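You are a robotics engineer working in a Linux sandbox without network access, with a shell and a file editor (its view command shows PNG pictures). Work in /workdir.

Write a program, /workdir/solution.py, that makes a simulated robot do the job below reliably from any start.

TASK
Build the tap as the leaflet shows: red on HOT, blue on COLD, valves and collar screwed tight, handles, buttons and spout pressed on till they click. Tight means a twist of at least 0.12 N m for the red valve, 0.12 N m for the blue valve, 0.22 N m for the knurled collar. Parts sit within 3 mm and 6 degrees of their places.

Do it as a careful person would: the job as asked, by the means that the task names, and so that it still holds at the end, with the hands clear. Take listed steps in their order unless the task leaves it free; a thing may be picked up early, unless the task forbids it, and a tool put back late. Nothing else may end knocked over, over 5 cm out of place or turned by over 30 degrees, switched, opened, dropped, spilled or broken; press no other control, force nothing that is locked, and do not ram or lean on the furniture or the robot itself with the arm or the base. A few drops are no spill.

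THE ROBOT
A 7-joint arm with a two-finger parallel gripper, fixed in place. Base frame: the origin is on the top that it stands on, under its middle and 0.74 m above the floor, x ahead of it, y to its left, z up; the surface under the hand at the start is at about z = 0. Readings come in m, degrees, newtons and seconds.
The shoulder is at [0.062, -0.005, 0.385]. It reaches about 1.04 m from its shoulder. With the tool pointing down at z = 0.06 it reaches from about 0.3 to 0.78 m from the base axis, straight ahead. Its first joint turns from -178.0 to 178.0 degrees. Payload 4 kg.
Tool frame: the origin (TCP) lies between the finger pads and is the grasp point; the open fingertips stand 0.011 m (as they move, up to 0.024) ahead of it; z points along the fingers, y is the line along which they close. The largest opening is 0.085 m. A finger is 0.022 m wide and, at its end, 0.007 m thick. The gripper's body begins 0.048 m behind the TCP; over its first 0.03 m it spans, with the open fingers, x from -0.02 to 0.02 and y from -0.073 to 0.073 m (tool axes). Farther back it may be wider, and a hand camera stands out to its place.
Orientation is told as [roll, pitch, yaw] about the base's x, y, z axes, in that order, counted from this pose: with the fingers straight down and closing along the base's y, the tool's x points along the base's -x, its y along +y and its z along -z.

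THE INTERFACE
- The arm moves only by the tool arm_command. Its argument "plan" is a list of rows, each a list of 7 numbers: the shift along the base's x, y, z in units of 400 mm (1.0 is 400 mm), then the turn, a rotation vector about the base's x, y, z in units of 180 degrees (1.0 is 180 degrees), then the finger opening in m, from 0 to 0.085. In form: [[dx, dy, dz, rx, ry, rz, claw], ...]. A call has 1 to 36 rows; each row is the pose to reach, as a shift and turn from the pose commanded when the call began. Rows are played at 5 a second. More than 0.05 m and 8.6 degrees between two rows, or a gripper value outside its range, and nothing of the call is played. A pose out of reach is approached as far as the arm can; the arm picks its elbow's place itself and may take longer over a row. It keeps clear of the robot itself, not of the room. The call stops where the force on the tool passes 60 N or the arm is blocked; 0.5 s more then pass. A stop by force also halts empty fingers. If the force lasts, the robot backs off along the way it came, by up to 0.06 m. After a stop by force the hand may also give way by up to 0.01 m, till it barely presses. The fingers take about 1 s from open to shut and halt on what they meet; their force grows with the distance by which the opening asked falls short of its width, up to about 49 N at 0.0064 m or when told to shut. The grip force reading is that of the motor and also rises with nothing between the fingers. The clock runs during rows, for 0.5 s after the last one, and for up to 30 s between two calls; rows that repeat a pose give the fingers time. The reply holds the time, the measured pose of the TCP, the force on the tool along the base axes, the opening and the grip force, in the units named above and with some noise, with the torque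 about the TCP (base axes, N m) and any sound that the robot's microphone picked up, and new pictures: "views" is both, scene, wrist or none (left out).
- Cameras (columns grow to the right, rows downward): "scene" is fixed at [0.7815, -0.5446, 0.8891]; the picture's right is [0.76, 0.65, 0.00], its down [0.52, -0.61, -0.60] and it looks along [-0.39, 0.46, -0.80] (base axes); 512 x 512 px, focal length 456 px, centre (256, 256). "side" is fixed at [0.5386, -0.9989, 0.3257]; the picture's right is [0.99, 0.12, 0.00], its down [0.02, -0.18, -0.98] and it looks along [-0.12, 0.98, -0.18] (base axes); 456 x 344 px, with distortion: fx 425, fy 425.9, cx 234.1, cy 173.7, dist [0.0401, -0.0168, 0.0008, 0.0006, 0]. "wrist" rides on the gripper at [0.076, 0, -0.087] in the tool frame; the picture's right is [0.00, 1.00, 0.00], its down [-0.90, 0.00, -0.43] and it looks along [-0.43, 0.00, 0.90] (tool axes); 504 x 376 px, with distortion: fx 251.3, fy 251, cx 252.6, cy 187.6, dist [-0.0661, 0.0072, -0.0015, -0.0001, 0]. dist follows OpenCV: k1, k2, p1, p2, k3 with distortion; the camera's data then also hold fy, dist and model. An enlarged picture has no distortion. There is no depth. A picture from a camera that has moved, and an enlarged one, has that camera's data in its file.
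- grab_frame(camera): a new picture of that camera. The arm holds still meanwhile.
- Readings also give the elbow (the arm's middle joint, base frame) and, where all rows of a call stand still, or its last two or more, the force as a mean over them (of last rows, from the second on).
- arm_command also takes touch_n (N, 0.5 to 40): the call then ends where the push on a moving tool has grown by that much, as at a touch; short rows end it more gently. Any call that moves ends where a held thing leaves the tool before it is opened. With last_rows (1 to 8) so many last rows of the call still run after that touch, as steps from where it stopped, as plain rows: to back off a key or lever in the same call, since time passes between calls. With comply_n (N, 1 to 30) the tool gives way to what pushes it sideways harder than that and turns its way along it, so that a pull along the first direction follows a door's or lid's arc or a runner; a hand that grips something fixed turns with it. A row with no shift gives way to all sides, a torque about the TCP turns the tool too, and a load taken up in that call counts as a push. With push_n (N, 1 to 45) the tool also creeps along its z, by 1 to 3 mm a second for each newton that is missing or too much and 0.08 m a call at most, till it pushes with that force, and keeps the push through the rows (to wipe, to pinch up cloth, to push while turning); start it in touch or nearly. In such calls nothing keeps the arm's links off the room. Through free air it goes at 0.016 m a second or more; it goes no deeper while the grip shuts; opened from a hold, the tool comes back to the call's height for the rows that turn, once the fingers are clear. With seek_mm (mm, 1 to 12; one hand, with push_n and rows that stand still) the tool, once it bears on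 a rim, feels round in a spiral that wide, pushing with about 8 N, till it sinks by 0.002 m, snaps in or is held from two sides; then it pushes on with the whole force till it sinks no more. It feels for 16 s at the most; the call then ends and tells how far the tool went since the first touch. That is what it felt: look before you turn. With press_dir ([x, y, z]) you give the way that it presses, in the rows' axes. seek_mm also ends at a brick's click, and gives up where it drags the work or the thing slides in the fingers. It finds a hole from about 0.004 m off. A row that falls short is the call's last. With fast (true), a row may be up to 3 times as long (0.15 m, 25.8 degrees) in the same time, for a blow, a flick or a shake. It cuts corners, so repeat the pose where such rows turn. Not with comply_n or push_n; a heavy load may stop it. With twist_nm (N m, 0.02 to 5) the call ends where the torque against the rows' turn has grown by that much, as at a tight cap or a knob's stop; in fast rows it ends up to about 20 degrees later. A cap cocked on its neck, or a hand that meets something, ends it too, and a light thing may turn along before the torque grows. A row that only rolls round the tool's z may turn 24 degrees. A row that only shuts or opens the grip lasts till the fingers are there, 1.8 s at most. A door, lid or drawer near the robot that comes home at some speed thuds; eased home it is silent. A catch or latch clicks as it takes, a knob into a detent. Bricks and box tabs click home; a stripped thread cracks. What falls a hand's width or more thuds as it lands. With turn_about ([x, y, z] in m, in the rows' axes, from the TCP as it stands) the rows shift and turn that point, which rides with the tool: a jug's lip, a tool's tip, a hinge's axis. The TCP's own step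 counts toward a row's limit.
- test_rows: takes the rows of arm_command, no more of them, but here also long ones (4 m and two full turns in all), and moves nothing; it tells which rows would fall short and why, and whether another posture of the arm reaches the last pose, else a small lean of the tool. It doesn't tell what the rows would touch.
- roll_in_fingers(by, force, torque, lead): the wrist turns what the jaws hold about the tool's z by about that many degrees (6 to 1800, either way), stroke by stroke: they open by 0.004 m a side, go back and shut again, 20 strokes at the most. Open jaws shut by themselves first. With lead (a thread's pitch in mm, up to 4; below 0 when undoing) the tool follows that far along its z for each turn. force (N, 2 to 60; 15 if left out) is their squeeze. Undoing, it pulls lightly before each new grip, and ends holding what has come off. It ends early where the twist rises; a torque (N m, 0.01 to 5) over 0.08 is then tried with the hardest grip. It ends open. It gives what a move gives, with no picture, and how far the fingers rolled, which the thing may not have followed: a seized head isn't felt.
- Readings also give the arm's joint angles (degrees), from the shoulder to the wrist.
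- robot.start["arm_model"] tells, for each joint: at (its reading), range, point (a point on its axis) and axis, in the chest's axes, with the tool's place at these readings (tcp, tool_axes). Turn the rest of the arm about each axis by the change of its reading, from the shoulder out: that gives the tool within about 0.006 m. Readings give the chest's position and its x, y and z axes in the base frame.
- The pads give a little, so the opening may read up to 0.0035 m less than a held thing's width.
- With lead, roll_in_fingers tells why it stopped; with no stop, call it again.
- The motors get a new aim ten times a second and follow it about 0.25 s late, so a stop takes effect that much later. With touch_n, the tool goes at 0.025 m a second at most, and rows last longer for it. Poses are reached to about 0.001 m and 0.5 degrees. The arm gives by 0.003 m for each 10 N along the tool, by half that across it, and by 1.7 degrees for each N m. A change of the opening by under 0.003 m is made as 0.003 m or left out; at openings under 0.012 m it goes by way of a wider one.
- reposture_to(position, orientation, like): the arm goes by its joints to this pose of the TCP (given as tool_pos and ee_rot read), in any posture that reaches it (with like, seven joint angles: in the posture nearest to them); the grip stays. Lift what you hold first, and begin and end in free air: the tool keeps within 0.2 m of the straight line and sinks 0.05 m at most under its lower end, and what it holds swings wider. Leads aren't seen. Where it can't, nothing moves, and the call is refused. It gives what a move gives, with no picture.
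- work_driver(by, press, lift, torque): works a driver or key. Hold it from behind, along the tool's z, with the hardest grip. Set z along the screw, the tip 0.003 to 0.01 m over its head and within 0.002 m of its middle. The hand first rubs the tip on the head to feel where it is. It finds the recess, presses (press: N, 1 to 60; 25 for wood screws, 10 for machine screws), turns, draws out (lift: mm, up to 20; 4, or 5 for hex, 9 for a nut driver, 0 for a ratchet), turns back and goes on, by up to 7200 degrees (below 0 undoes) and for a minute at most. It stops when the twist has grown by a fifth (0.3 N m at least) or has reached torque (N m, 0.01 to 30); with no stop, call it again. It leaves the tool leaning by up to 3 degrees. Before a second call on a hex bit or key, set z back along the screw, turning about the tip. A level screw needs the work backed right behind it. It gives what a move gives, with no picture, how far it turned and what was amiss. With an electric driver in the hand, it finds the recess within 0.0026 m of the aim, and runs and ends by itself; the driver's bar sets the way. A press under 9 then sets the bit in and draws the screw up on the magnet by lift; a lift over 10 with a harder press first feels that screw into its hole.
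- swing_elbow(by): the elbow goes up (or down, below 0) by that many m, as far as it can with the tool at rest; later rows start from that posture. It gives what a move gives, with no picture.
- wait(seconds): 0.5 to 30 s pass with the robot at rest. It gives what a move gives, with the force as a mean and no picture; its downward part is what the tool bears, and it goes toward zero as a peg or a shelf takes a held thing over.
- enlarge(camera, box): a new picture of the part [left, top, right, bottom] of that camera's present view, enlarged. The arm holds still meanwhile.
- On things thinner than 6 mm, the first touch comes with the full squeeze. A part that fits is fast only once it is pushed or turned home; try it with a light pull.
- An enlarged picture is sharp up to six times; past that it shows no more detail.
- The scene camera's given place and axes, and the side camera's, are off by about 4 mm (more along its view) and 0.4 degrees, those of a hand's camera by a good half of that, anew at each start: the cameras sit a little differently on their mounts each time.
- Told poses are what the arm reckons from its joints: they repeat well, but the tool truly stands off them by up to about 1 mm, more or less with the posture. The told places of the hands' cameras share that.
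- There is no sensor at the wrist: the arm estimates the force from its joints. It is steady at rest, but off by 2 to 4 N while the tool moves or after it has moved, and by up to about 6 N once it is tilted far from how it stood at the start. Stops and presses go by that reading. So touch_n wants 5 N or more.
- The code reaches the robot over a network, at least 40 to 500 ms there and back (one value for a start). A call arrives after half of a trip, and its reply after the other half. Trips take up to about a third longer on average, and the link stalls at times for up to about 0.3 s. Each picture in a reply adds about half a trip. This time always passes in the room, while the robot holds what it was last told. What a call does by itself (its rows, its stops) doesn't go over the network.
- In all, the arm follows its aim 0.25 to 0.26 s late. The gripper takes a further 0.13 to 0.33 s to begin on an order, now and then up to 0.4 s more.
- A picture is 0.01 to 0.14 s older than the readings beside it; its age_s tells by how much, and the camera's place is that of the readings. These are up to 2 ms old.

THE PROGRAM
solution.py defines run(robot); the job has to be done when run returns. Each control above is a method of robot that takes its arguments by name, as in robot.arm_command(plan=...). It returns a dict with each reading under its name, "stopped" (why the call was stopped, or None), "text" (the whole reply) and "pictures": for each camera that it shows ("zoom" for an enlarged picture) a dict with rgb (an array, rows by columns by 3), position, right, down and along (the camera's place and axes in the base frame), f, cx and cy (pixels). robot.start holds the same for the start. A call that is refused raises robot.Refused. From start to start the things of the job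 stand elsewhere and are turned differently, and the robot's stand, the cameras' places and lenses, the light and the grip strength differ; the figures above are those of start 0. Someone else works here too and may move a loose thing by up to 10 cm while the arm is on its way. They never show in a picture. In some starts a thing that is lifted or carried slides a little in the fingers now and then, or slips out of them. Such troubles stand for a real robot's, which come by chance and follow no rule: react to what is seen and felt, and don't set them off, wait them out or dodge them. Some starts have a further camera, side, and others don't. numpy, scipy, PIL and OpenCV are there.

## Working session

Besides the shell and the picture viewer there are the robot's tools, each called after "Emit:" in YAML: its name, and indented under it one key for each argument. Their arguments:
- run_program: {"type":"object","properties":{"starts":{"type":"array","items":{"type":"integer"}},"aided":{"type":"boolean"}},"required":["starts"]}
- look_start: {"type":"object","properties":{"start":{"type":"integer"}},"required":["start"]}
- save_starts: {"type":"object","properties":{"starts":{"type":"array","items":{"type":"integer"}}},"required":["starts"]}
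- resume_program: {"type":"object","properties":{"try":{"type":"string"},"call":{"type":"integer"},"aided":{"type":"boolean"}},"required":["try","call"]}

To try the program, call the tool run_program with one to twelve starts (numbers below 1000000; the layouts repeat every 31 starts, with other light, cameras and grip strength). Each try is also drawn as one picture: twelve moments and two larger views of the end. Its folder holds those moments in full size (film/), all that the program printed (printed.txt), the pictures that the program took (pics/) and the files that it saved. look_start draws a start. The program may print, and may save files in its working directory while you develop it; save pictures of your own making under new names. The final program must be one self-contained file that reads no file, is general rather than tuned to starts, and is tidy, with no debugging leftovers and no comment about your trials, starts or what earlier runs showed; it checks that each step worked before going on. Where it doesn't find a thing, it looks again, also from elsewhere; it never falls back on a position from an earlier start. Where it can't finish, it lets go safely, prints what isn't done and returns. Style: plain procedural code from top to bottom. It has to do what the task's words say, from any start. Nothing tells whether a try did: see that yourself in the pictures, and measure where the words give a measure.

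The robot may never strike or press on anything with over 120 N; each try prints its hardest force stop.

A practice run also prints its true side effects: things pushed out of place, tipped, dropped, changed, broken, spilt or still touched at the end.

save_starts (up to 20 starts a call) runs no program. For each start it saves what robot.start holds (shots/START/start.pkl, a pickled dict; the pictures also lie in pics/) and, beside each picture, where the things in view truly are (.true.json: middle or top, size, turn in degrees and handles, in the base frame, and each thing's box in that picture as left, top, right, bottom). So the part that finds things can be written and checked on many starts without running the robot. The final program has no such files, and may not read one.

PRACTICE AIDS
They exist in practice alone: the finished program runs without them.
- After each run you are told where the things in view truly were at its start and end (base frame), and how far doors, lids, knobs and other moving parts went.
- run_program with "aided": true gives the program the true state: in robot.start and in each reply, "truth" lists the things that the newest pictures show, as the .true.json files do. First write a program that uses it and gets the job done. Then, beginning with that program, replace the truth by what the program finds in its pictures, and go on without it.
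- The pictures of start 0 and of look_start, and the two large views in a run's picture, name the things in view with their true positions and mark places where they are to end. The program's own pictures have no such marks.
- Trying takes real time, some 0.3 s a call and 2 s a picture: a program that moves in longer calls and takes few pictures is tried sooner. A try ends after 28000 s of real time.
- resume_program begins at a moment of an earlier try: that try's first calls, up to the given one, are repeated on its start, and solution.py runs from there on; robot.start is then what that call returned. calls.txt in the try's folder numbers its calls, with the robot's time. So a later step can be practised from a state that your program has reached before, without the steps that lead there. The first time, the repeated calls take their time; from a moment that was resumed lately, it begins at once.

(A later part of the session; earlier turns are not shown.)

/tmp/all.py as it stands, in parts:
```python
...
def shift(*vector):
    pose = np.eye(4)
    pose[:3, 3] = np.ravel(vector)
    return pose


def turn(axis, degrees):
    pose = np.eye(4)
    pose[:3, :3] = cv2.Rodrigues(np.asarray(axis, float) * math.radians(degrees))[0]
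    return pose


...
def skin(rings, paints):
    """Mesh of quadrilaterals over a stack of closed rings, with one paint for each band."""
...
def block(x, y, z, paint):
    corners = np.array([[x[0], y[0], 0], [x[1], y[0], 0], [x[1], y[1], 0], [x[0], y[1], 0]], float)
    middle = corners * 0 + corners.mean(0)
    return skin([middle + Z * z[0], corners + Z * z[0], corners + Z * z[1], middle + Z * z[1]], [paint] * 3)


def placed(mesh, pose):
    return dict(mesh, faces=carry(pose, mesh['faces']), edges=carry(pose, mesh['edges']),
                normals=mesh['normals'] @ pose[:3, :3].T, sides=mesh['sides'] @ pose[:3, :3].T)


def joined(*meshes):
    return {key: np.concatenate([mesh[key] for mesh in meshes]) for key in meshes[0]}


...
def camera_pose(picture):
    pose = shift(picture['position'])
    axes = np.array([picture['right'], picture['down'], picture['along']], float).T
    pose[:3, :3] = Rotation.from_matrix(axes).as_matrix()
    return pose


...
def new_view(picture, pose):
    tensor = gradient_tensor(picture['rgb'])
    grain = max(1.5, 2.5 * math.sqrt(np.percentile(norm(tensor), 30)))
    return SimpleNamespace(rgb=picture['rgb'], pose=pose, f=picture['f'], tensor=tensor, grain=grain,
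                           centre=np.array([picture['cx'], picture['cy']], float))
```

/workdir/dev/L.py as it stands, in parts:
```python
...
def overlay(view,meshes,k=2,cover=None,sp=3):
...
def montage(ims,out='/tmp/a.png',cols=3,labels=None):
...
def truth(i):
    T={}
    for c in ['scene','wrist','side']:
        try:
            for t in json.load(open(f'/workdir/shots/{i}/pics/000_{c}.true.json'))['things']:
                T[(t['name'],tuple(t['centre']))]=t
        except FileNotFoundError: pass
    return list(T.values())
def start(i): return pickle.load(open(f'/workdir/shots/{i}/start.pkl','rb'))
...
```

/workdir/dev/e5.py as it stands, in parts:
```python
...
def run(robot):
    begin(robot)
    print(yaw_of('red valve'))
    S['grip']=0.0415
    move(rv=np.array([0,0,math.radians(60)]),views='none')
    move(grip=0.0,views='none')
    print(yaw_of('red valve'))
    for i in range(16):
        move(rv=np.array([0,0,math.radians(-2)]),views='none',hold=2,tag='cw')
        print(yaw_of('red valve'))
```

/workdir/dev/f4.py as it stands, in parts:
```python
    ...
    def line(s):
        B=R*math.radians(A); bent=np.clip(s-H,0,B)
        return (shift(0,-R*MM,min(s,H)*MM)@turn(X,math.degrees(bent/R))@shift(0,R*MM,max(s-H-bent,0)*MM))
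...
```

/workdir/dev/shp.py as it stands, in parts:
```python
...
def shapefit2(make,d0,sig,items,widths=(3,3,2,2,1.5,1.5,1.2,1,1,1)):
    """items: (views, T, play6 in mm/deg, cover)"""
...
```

View /tmp/a.png

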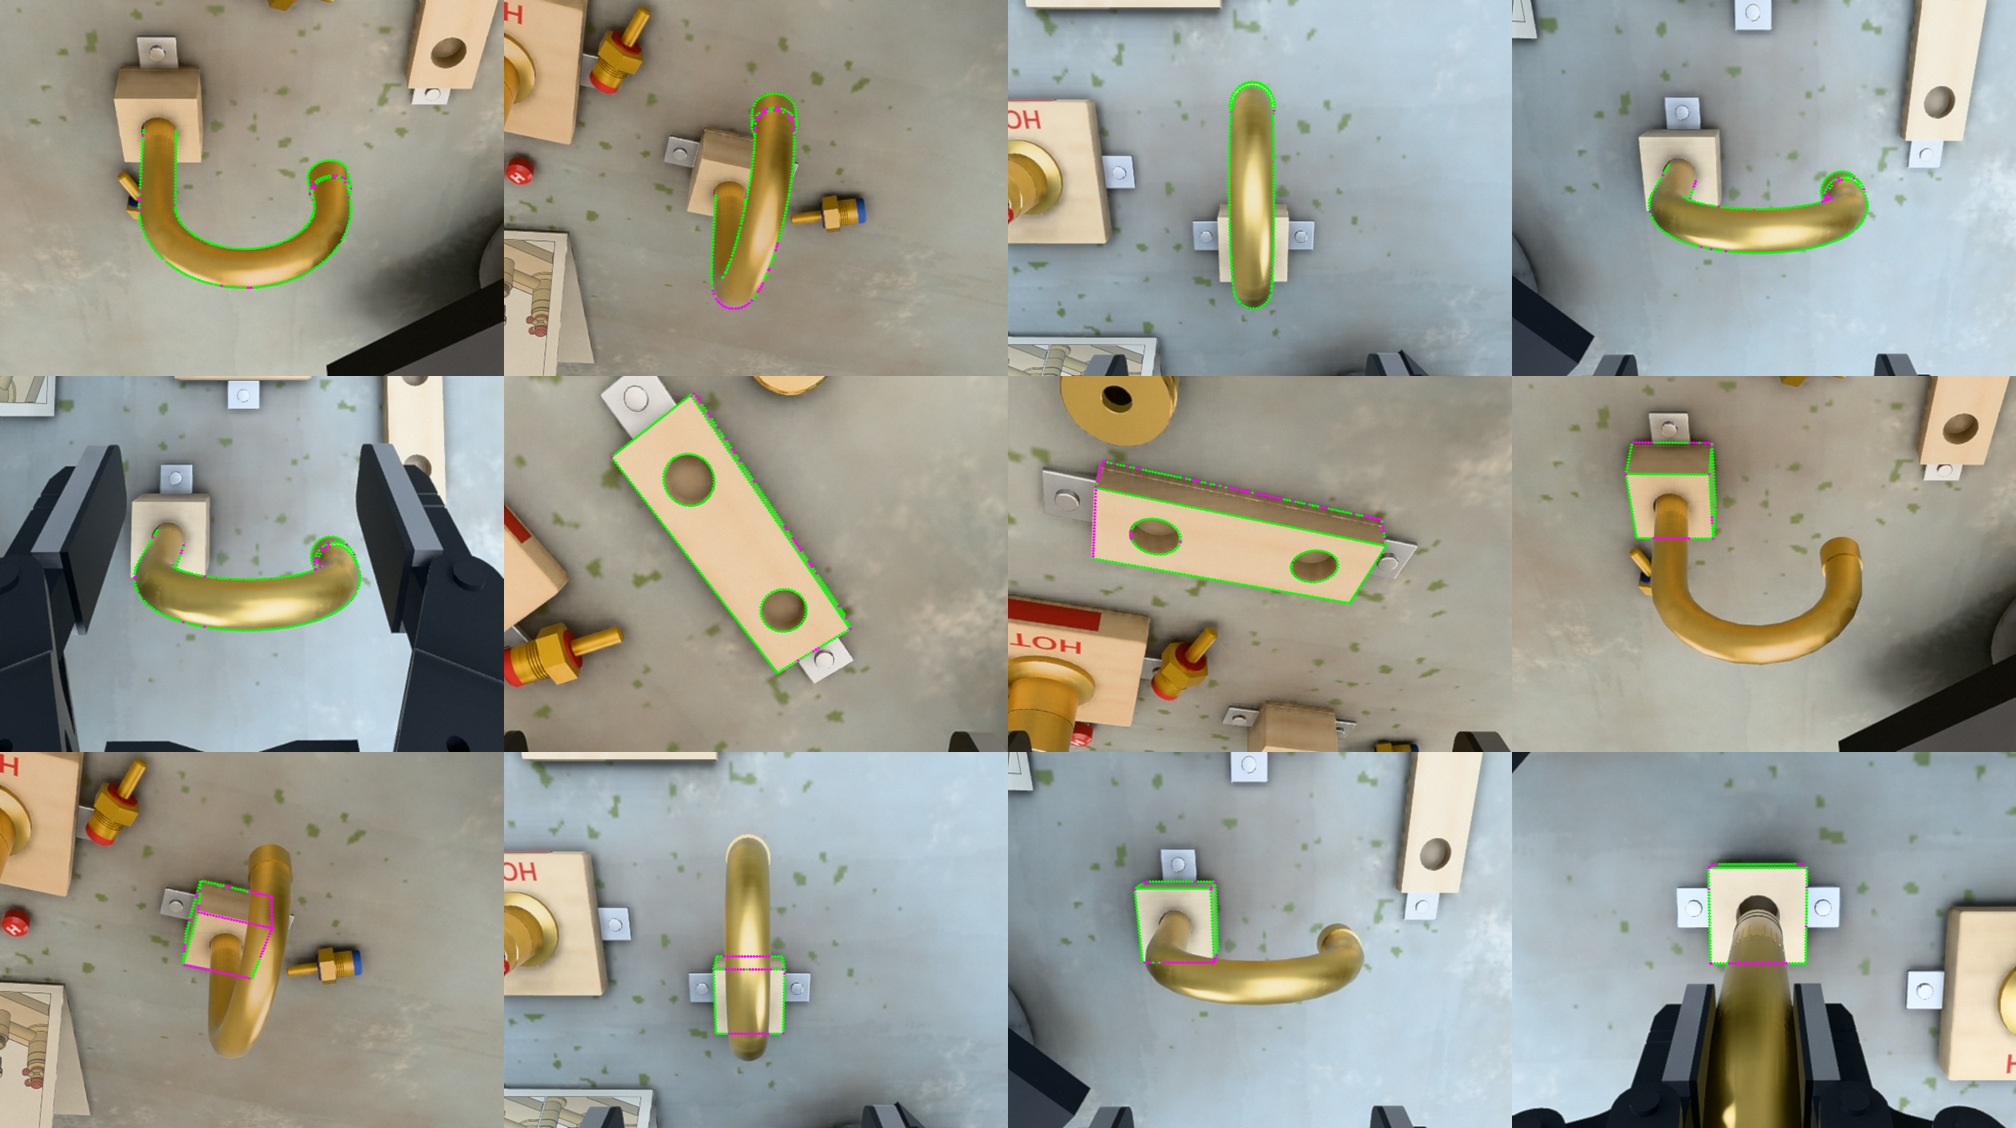

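```bash
cd /workdir/dev; cat > f5.py <<'E'
from shp import *
ims=[]
def mk(d):
    W,y0,y1,H,y2,t=d
    face=skin([[[x,y0,0],[x,y0+t,0],[x,y1+t,H],[x,y1,H]] for x in (-W,W)],[WHITE])
    return joined(face,block((-W,W),(y0+t,y2),(0,2),WHITE))
it=[]
for i in (1,2,3,4,5,7,8,9,11):
    p=start(i)['pictures']['scene']; v=new_view(p,camera_pose(p))
    l=[t for t in truth(i) if t['name']=='leaflet'][0]
    it.append(([v],shift(*l['centre'][:2],0)@turn(Z,l['yaw']),[5,5,4,.4,.4,.6],None))
d,it=shapefit2(mk,[210,-96,35,265,96,2],[1,3,20,2,3,.1],it,widths=(8,6,5,4,3,3,2,2,1.5,1.5,1.2,1,1))
for vs,T,*_ in it: ims.append(overlay(vs[0],[placed(mk(d),T)],1))
montage(ims,cols=3)
E
python f5.py
```

```text
Traceback (most recent call last):
  File "/workdir/dev/f5.py", line 10, in <module>
    l=[t for t in truth(i) if t['name']=='leaflet'][0]
      ~~~~~~~~~~~~~~~~~~~~~~~~~~~~~~~~~~~~~~~~~~~~~^^^
IndexError: list index out of range
```

View /tmp/a.png

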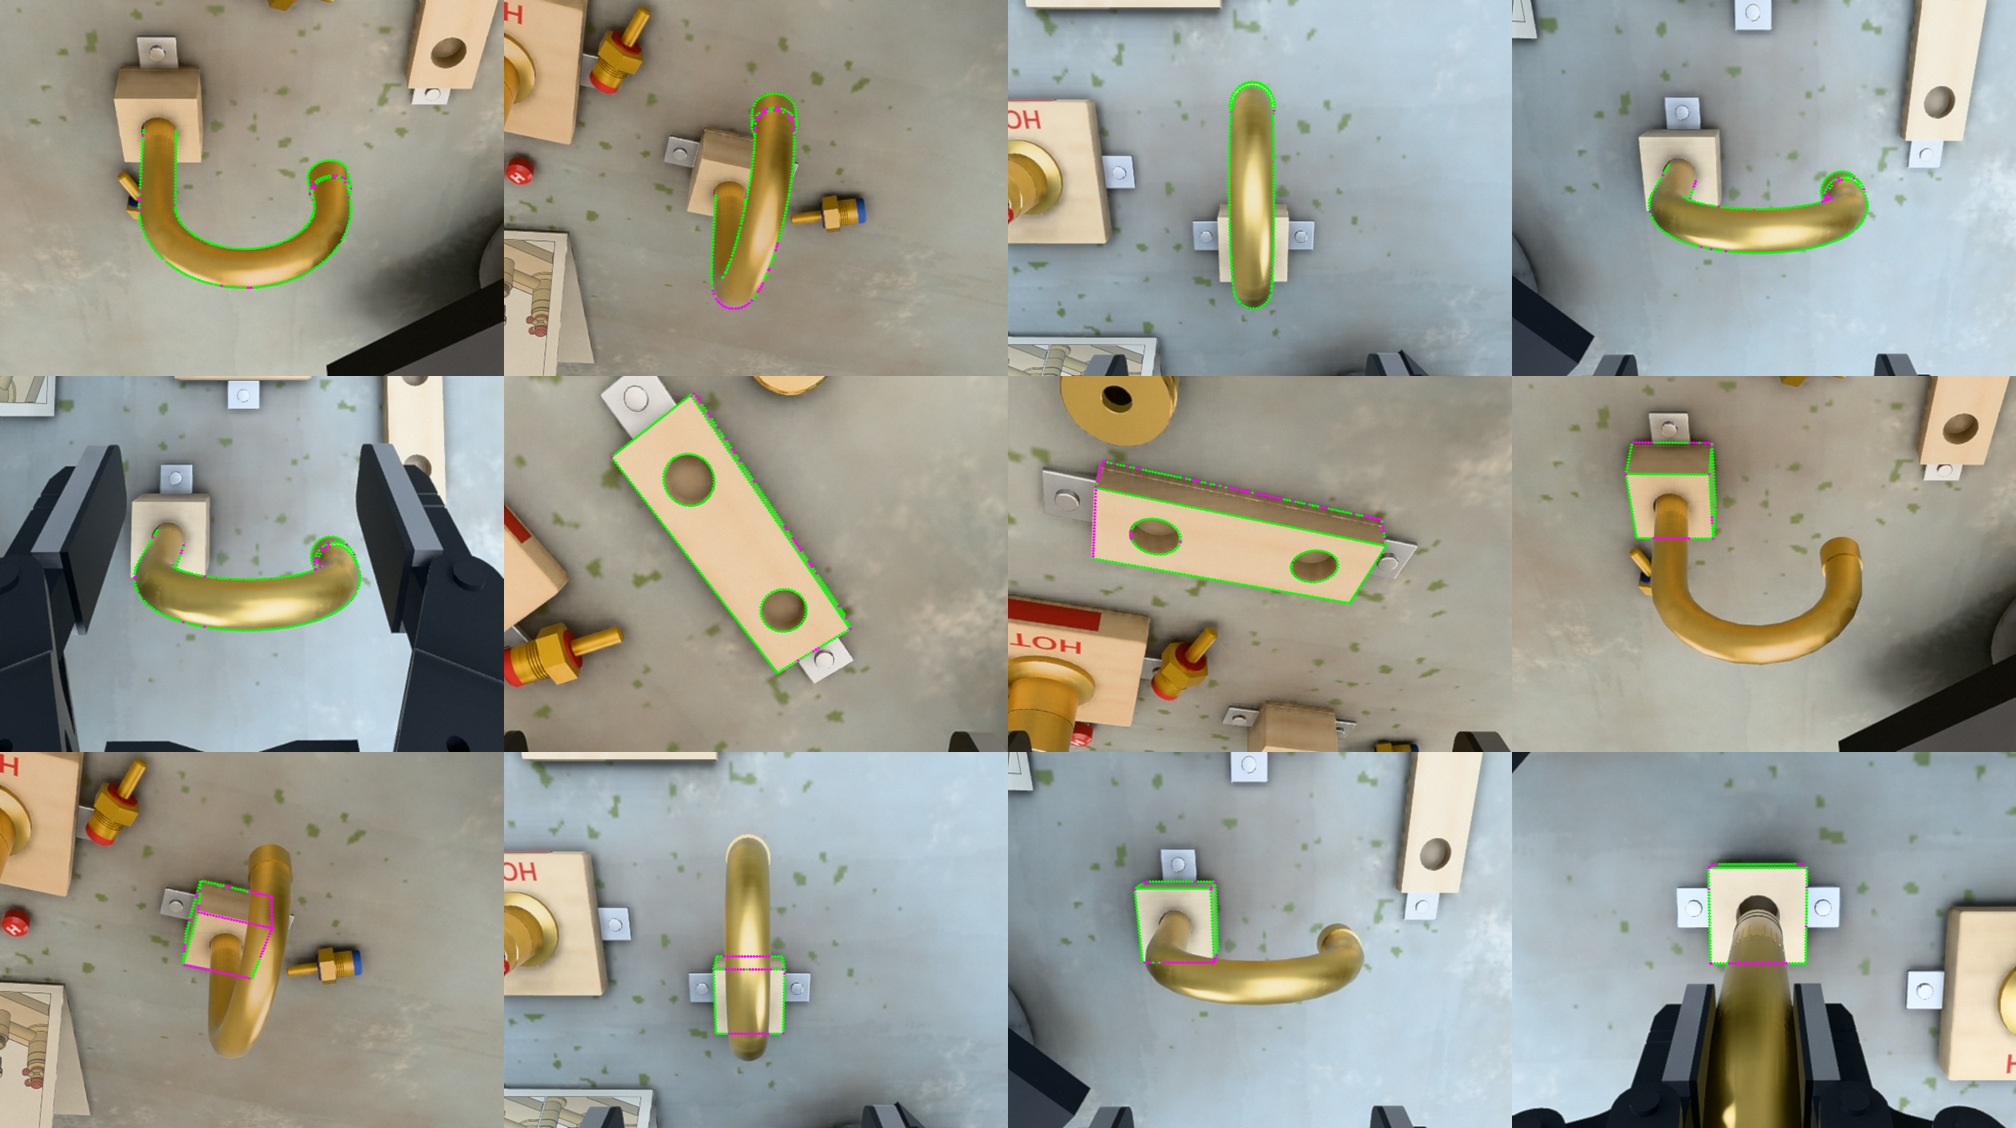

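```bash
cd /workdir/dev; python - <<'E'
import re
s=open('f5.py').read()
s=s.replace("for i in (1,2,3,4,5,7,8,9,11):","for i in range(16):\n    if not [t for t in truth(i) if t['name']=='leaflet']: print('none',i,len(truth(i))); continue").replace("cols=3","cols=4")
open('f5.py','w').write(s)
E
python f5.py
```

```text
none 1 11
none 3 11
none 8 11
none 10 11
none 11 11
none 12 11
none 13 11
none 14 11
none 15 11
[0.62, 0.76, 0.51, 0.52, 0.53, 0.61, 0.58]
[210. -96.  35. 265.  96.   2.]
[209.56 -94.2   31.71 267.18  95.51   1.96]
```

View /tmp/a.png

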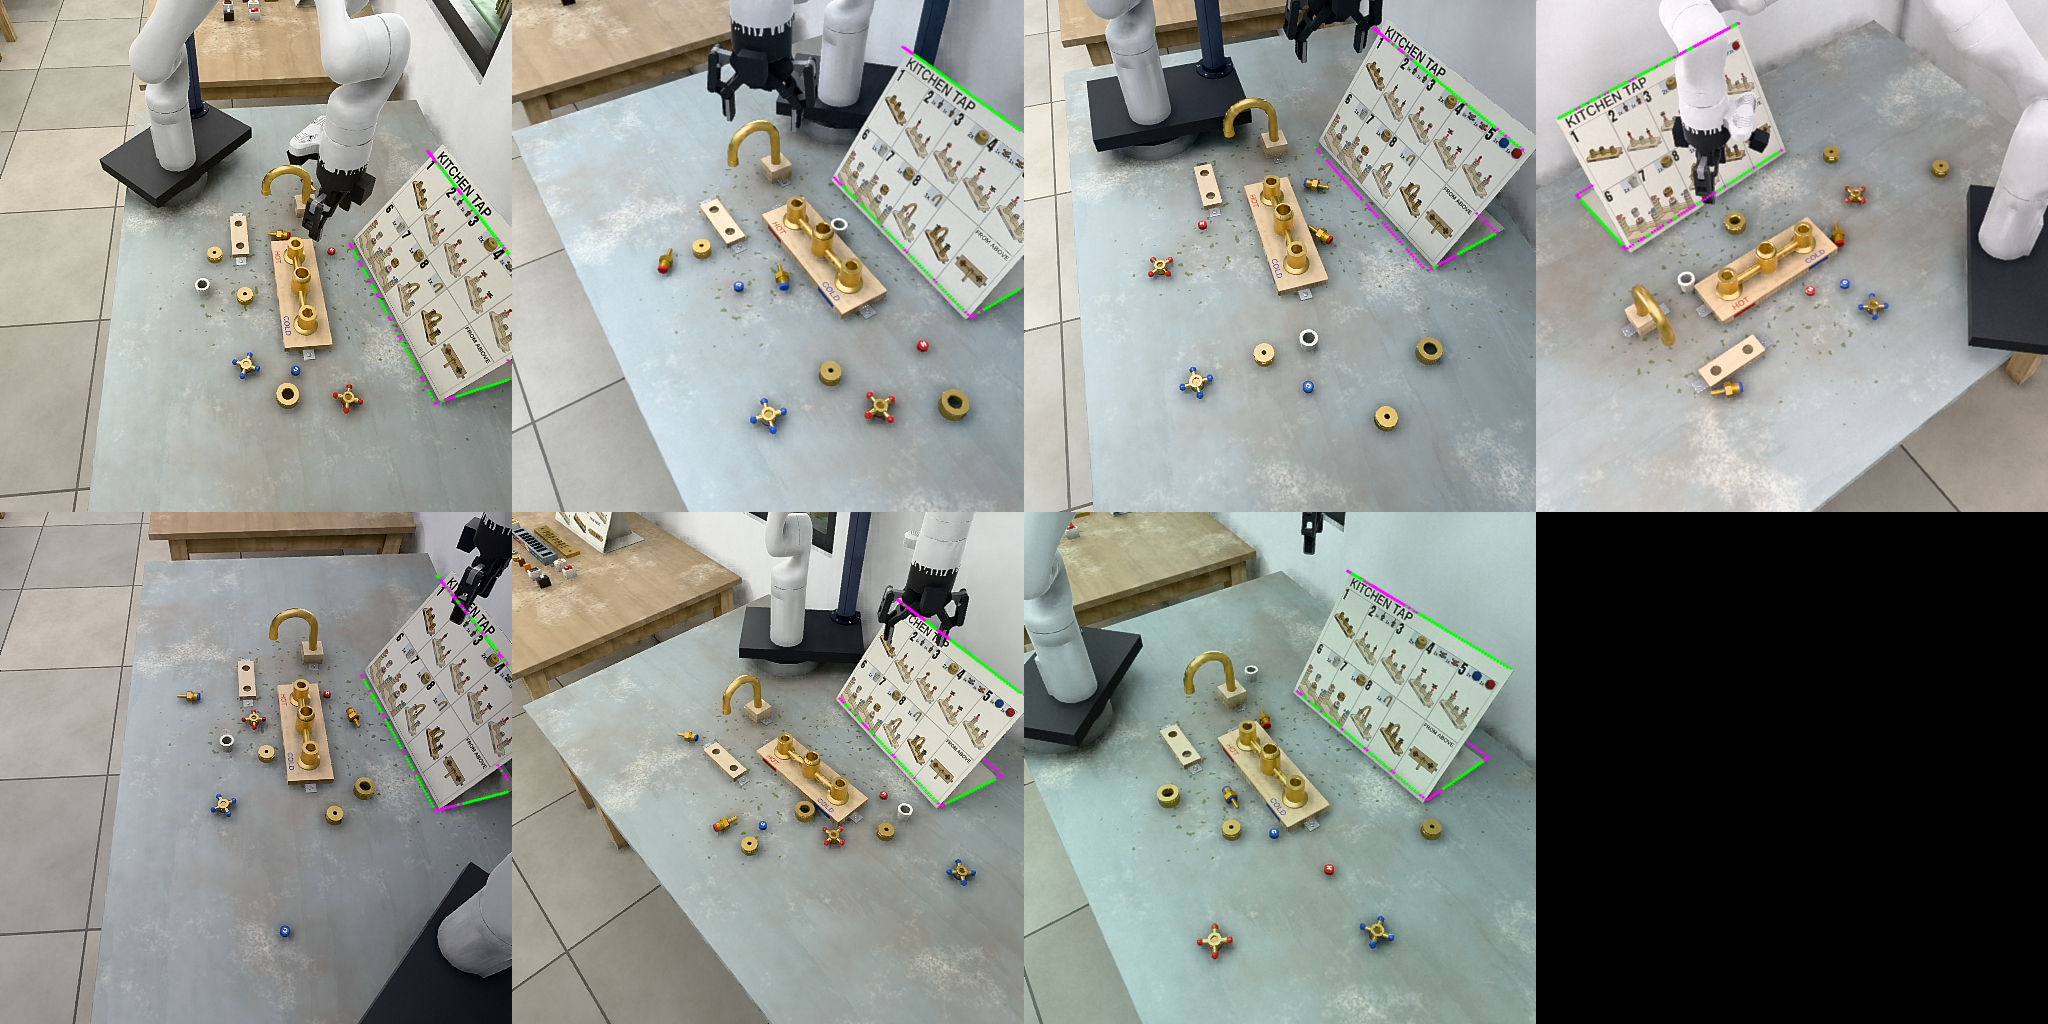

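```bash
cd /workdir/dev; cat > c1.py <<'E'
from L import *
def chroma(rgb):
    return np.log(cv2.GaussianBlur(rgb.astype(np.float32),(0,0),0.6)+12)
ims=[]
for i in (0,3,5,8,9,10,12,14):
  for cam in ('scene','wrist'):
    rgb=start(i)['pictures'][cam]['rgb']
    c=chroma(rgb); ref=np.median(c[rgb.max(2)>70],0); c=c-ref
    u=c[...,0]-c[...,1]; v=c[...,2]-c[...,1]
    print(i,cam,np.exp(ref)-12)
    H=np.histogram2d(v.ravel(),u.ravel(),bins=[200,250],range=[[-1.6,1.0],[-1.4,1.85]])[0]
    h=(np.clip(np.log1p(H)/5,0,1)*255).astype(np.uint8); h=cv2.resize(np.dstack([h]*3),None,fx=2,fy=2,interpolation=0)
    for t in np.arange(-1.4,1.9,.2):
        x=int((t+1.4)/3.25*500); cv2.line(h,(x,0),(x,400),(0,90,0) if abs(t)>.01 else (255,0,0),1)
        y=int((t+1.6)/2.6*400); cv2.line(h,(0,y),(500,y),(0,90,0) if abs(t)>.01 else (255,0,0),1)
    ims.append(h)
montage(ims,cols=4)
montage([start(i)['pictures']['wrist']['rgb'] for i in range(16)],out='/tmp/b.png',cols=4)
E
python c1.py
```

```text
0 scene [179.7615 176.8943 163.5437]
0 wrist [180.4948 171.6012 152.7266]
3 scene [199.3786 197.9467 180.9543]
3 wrist [205.0464 209.4284 194.6636]
5 scene [179.0321 176.0001 171.6544]
5 wrist [173.2083 174.355  167.2471]
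8 scene [171.1171 176.1611 161.364 ]
8 wrist [171.621  163.8372 143.3607]
9 scene [154.3301 170.9064 160.0903]
9 wrist [186.4246 190.3484 180.0564]
10 scene [171.1225 174.207  173.8375]
10 wrist [191.4676 203.8273 209.2032]
12 scene [191.8258 191.0534 188.8344]
12 wrist [176.2563 180.1056 175.197 ]
14 scene [185.9915 182.3215 168.3232]
14 wrist [201.222  203.4278 196.4632]
```

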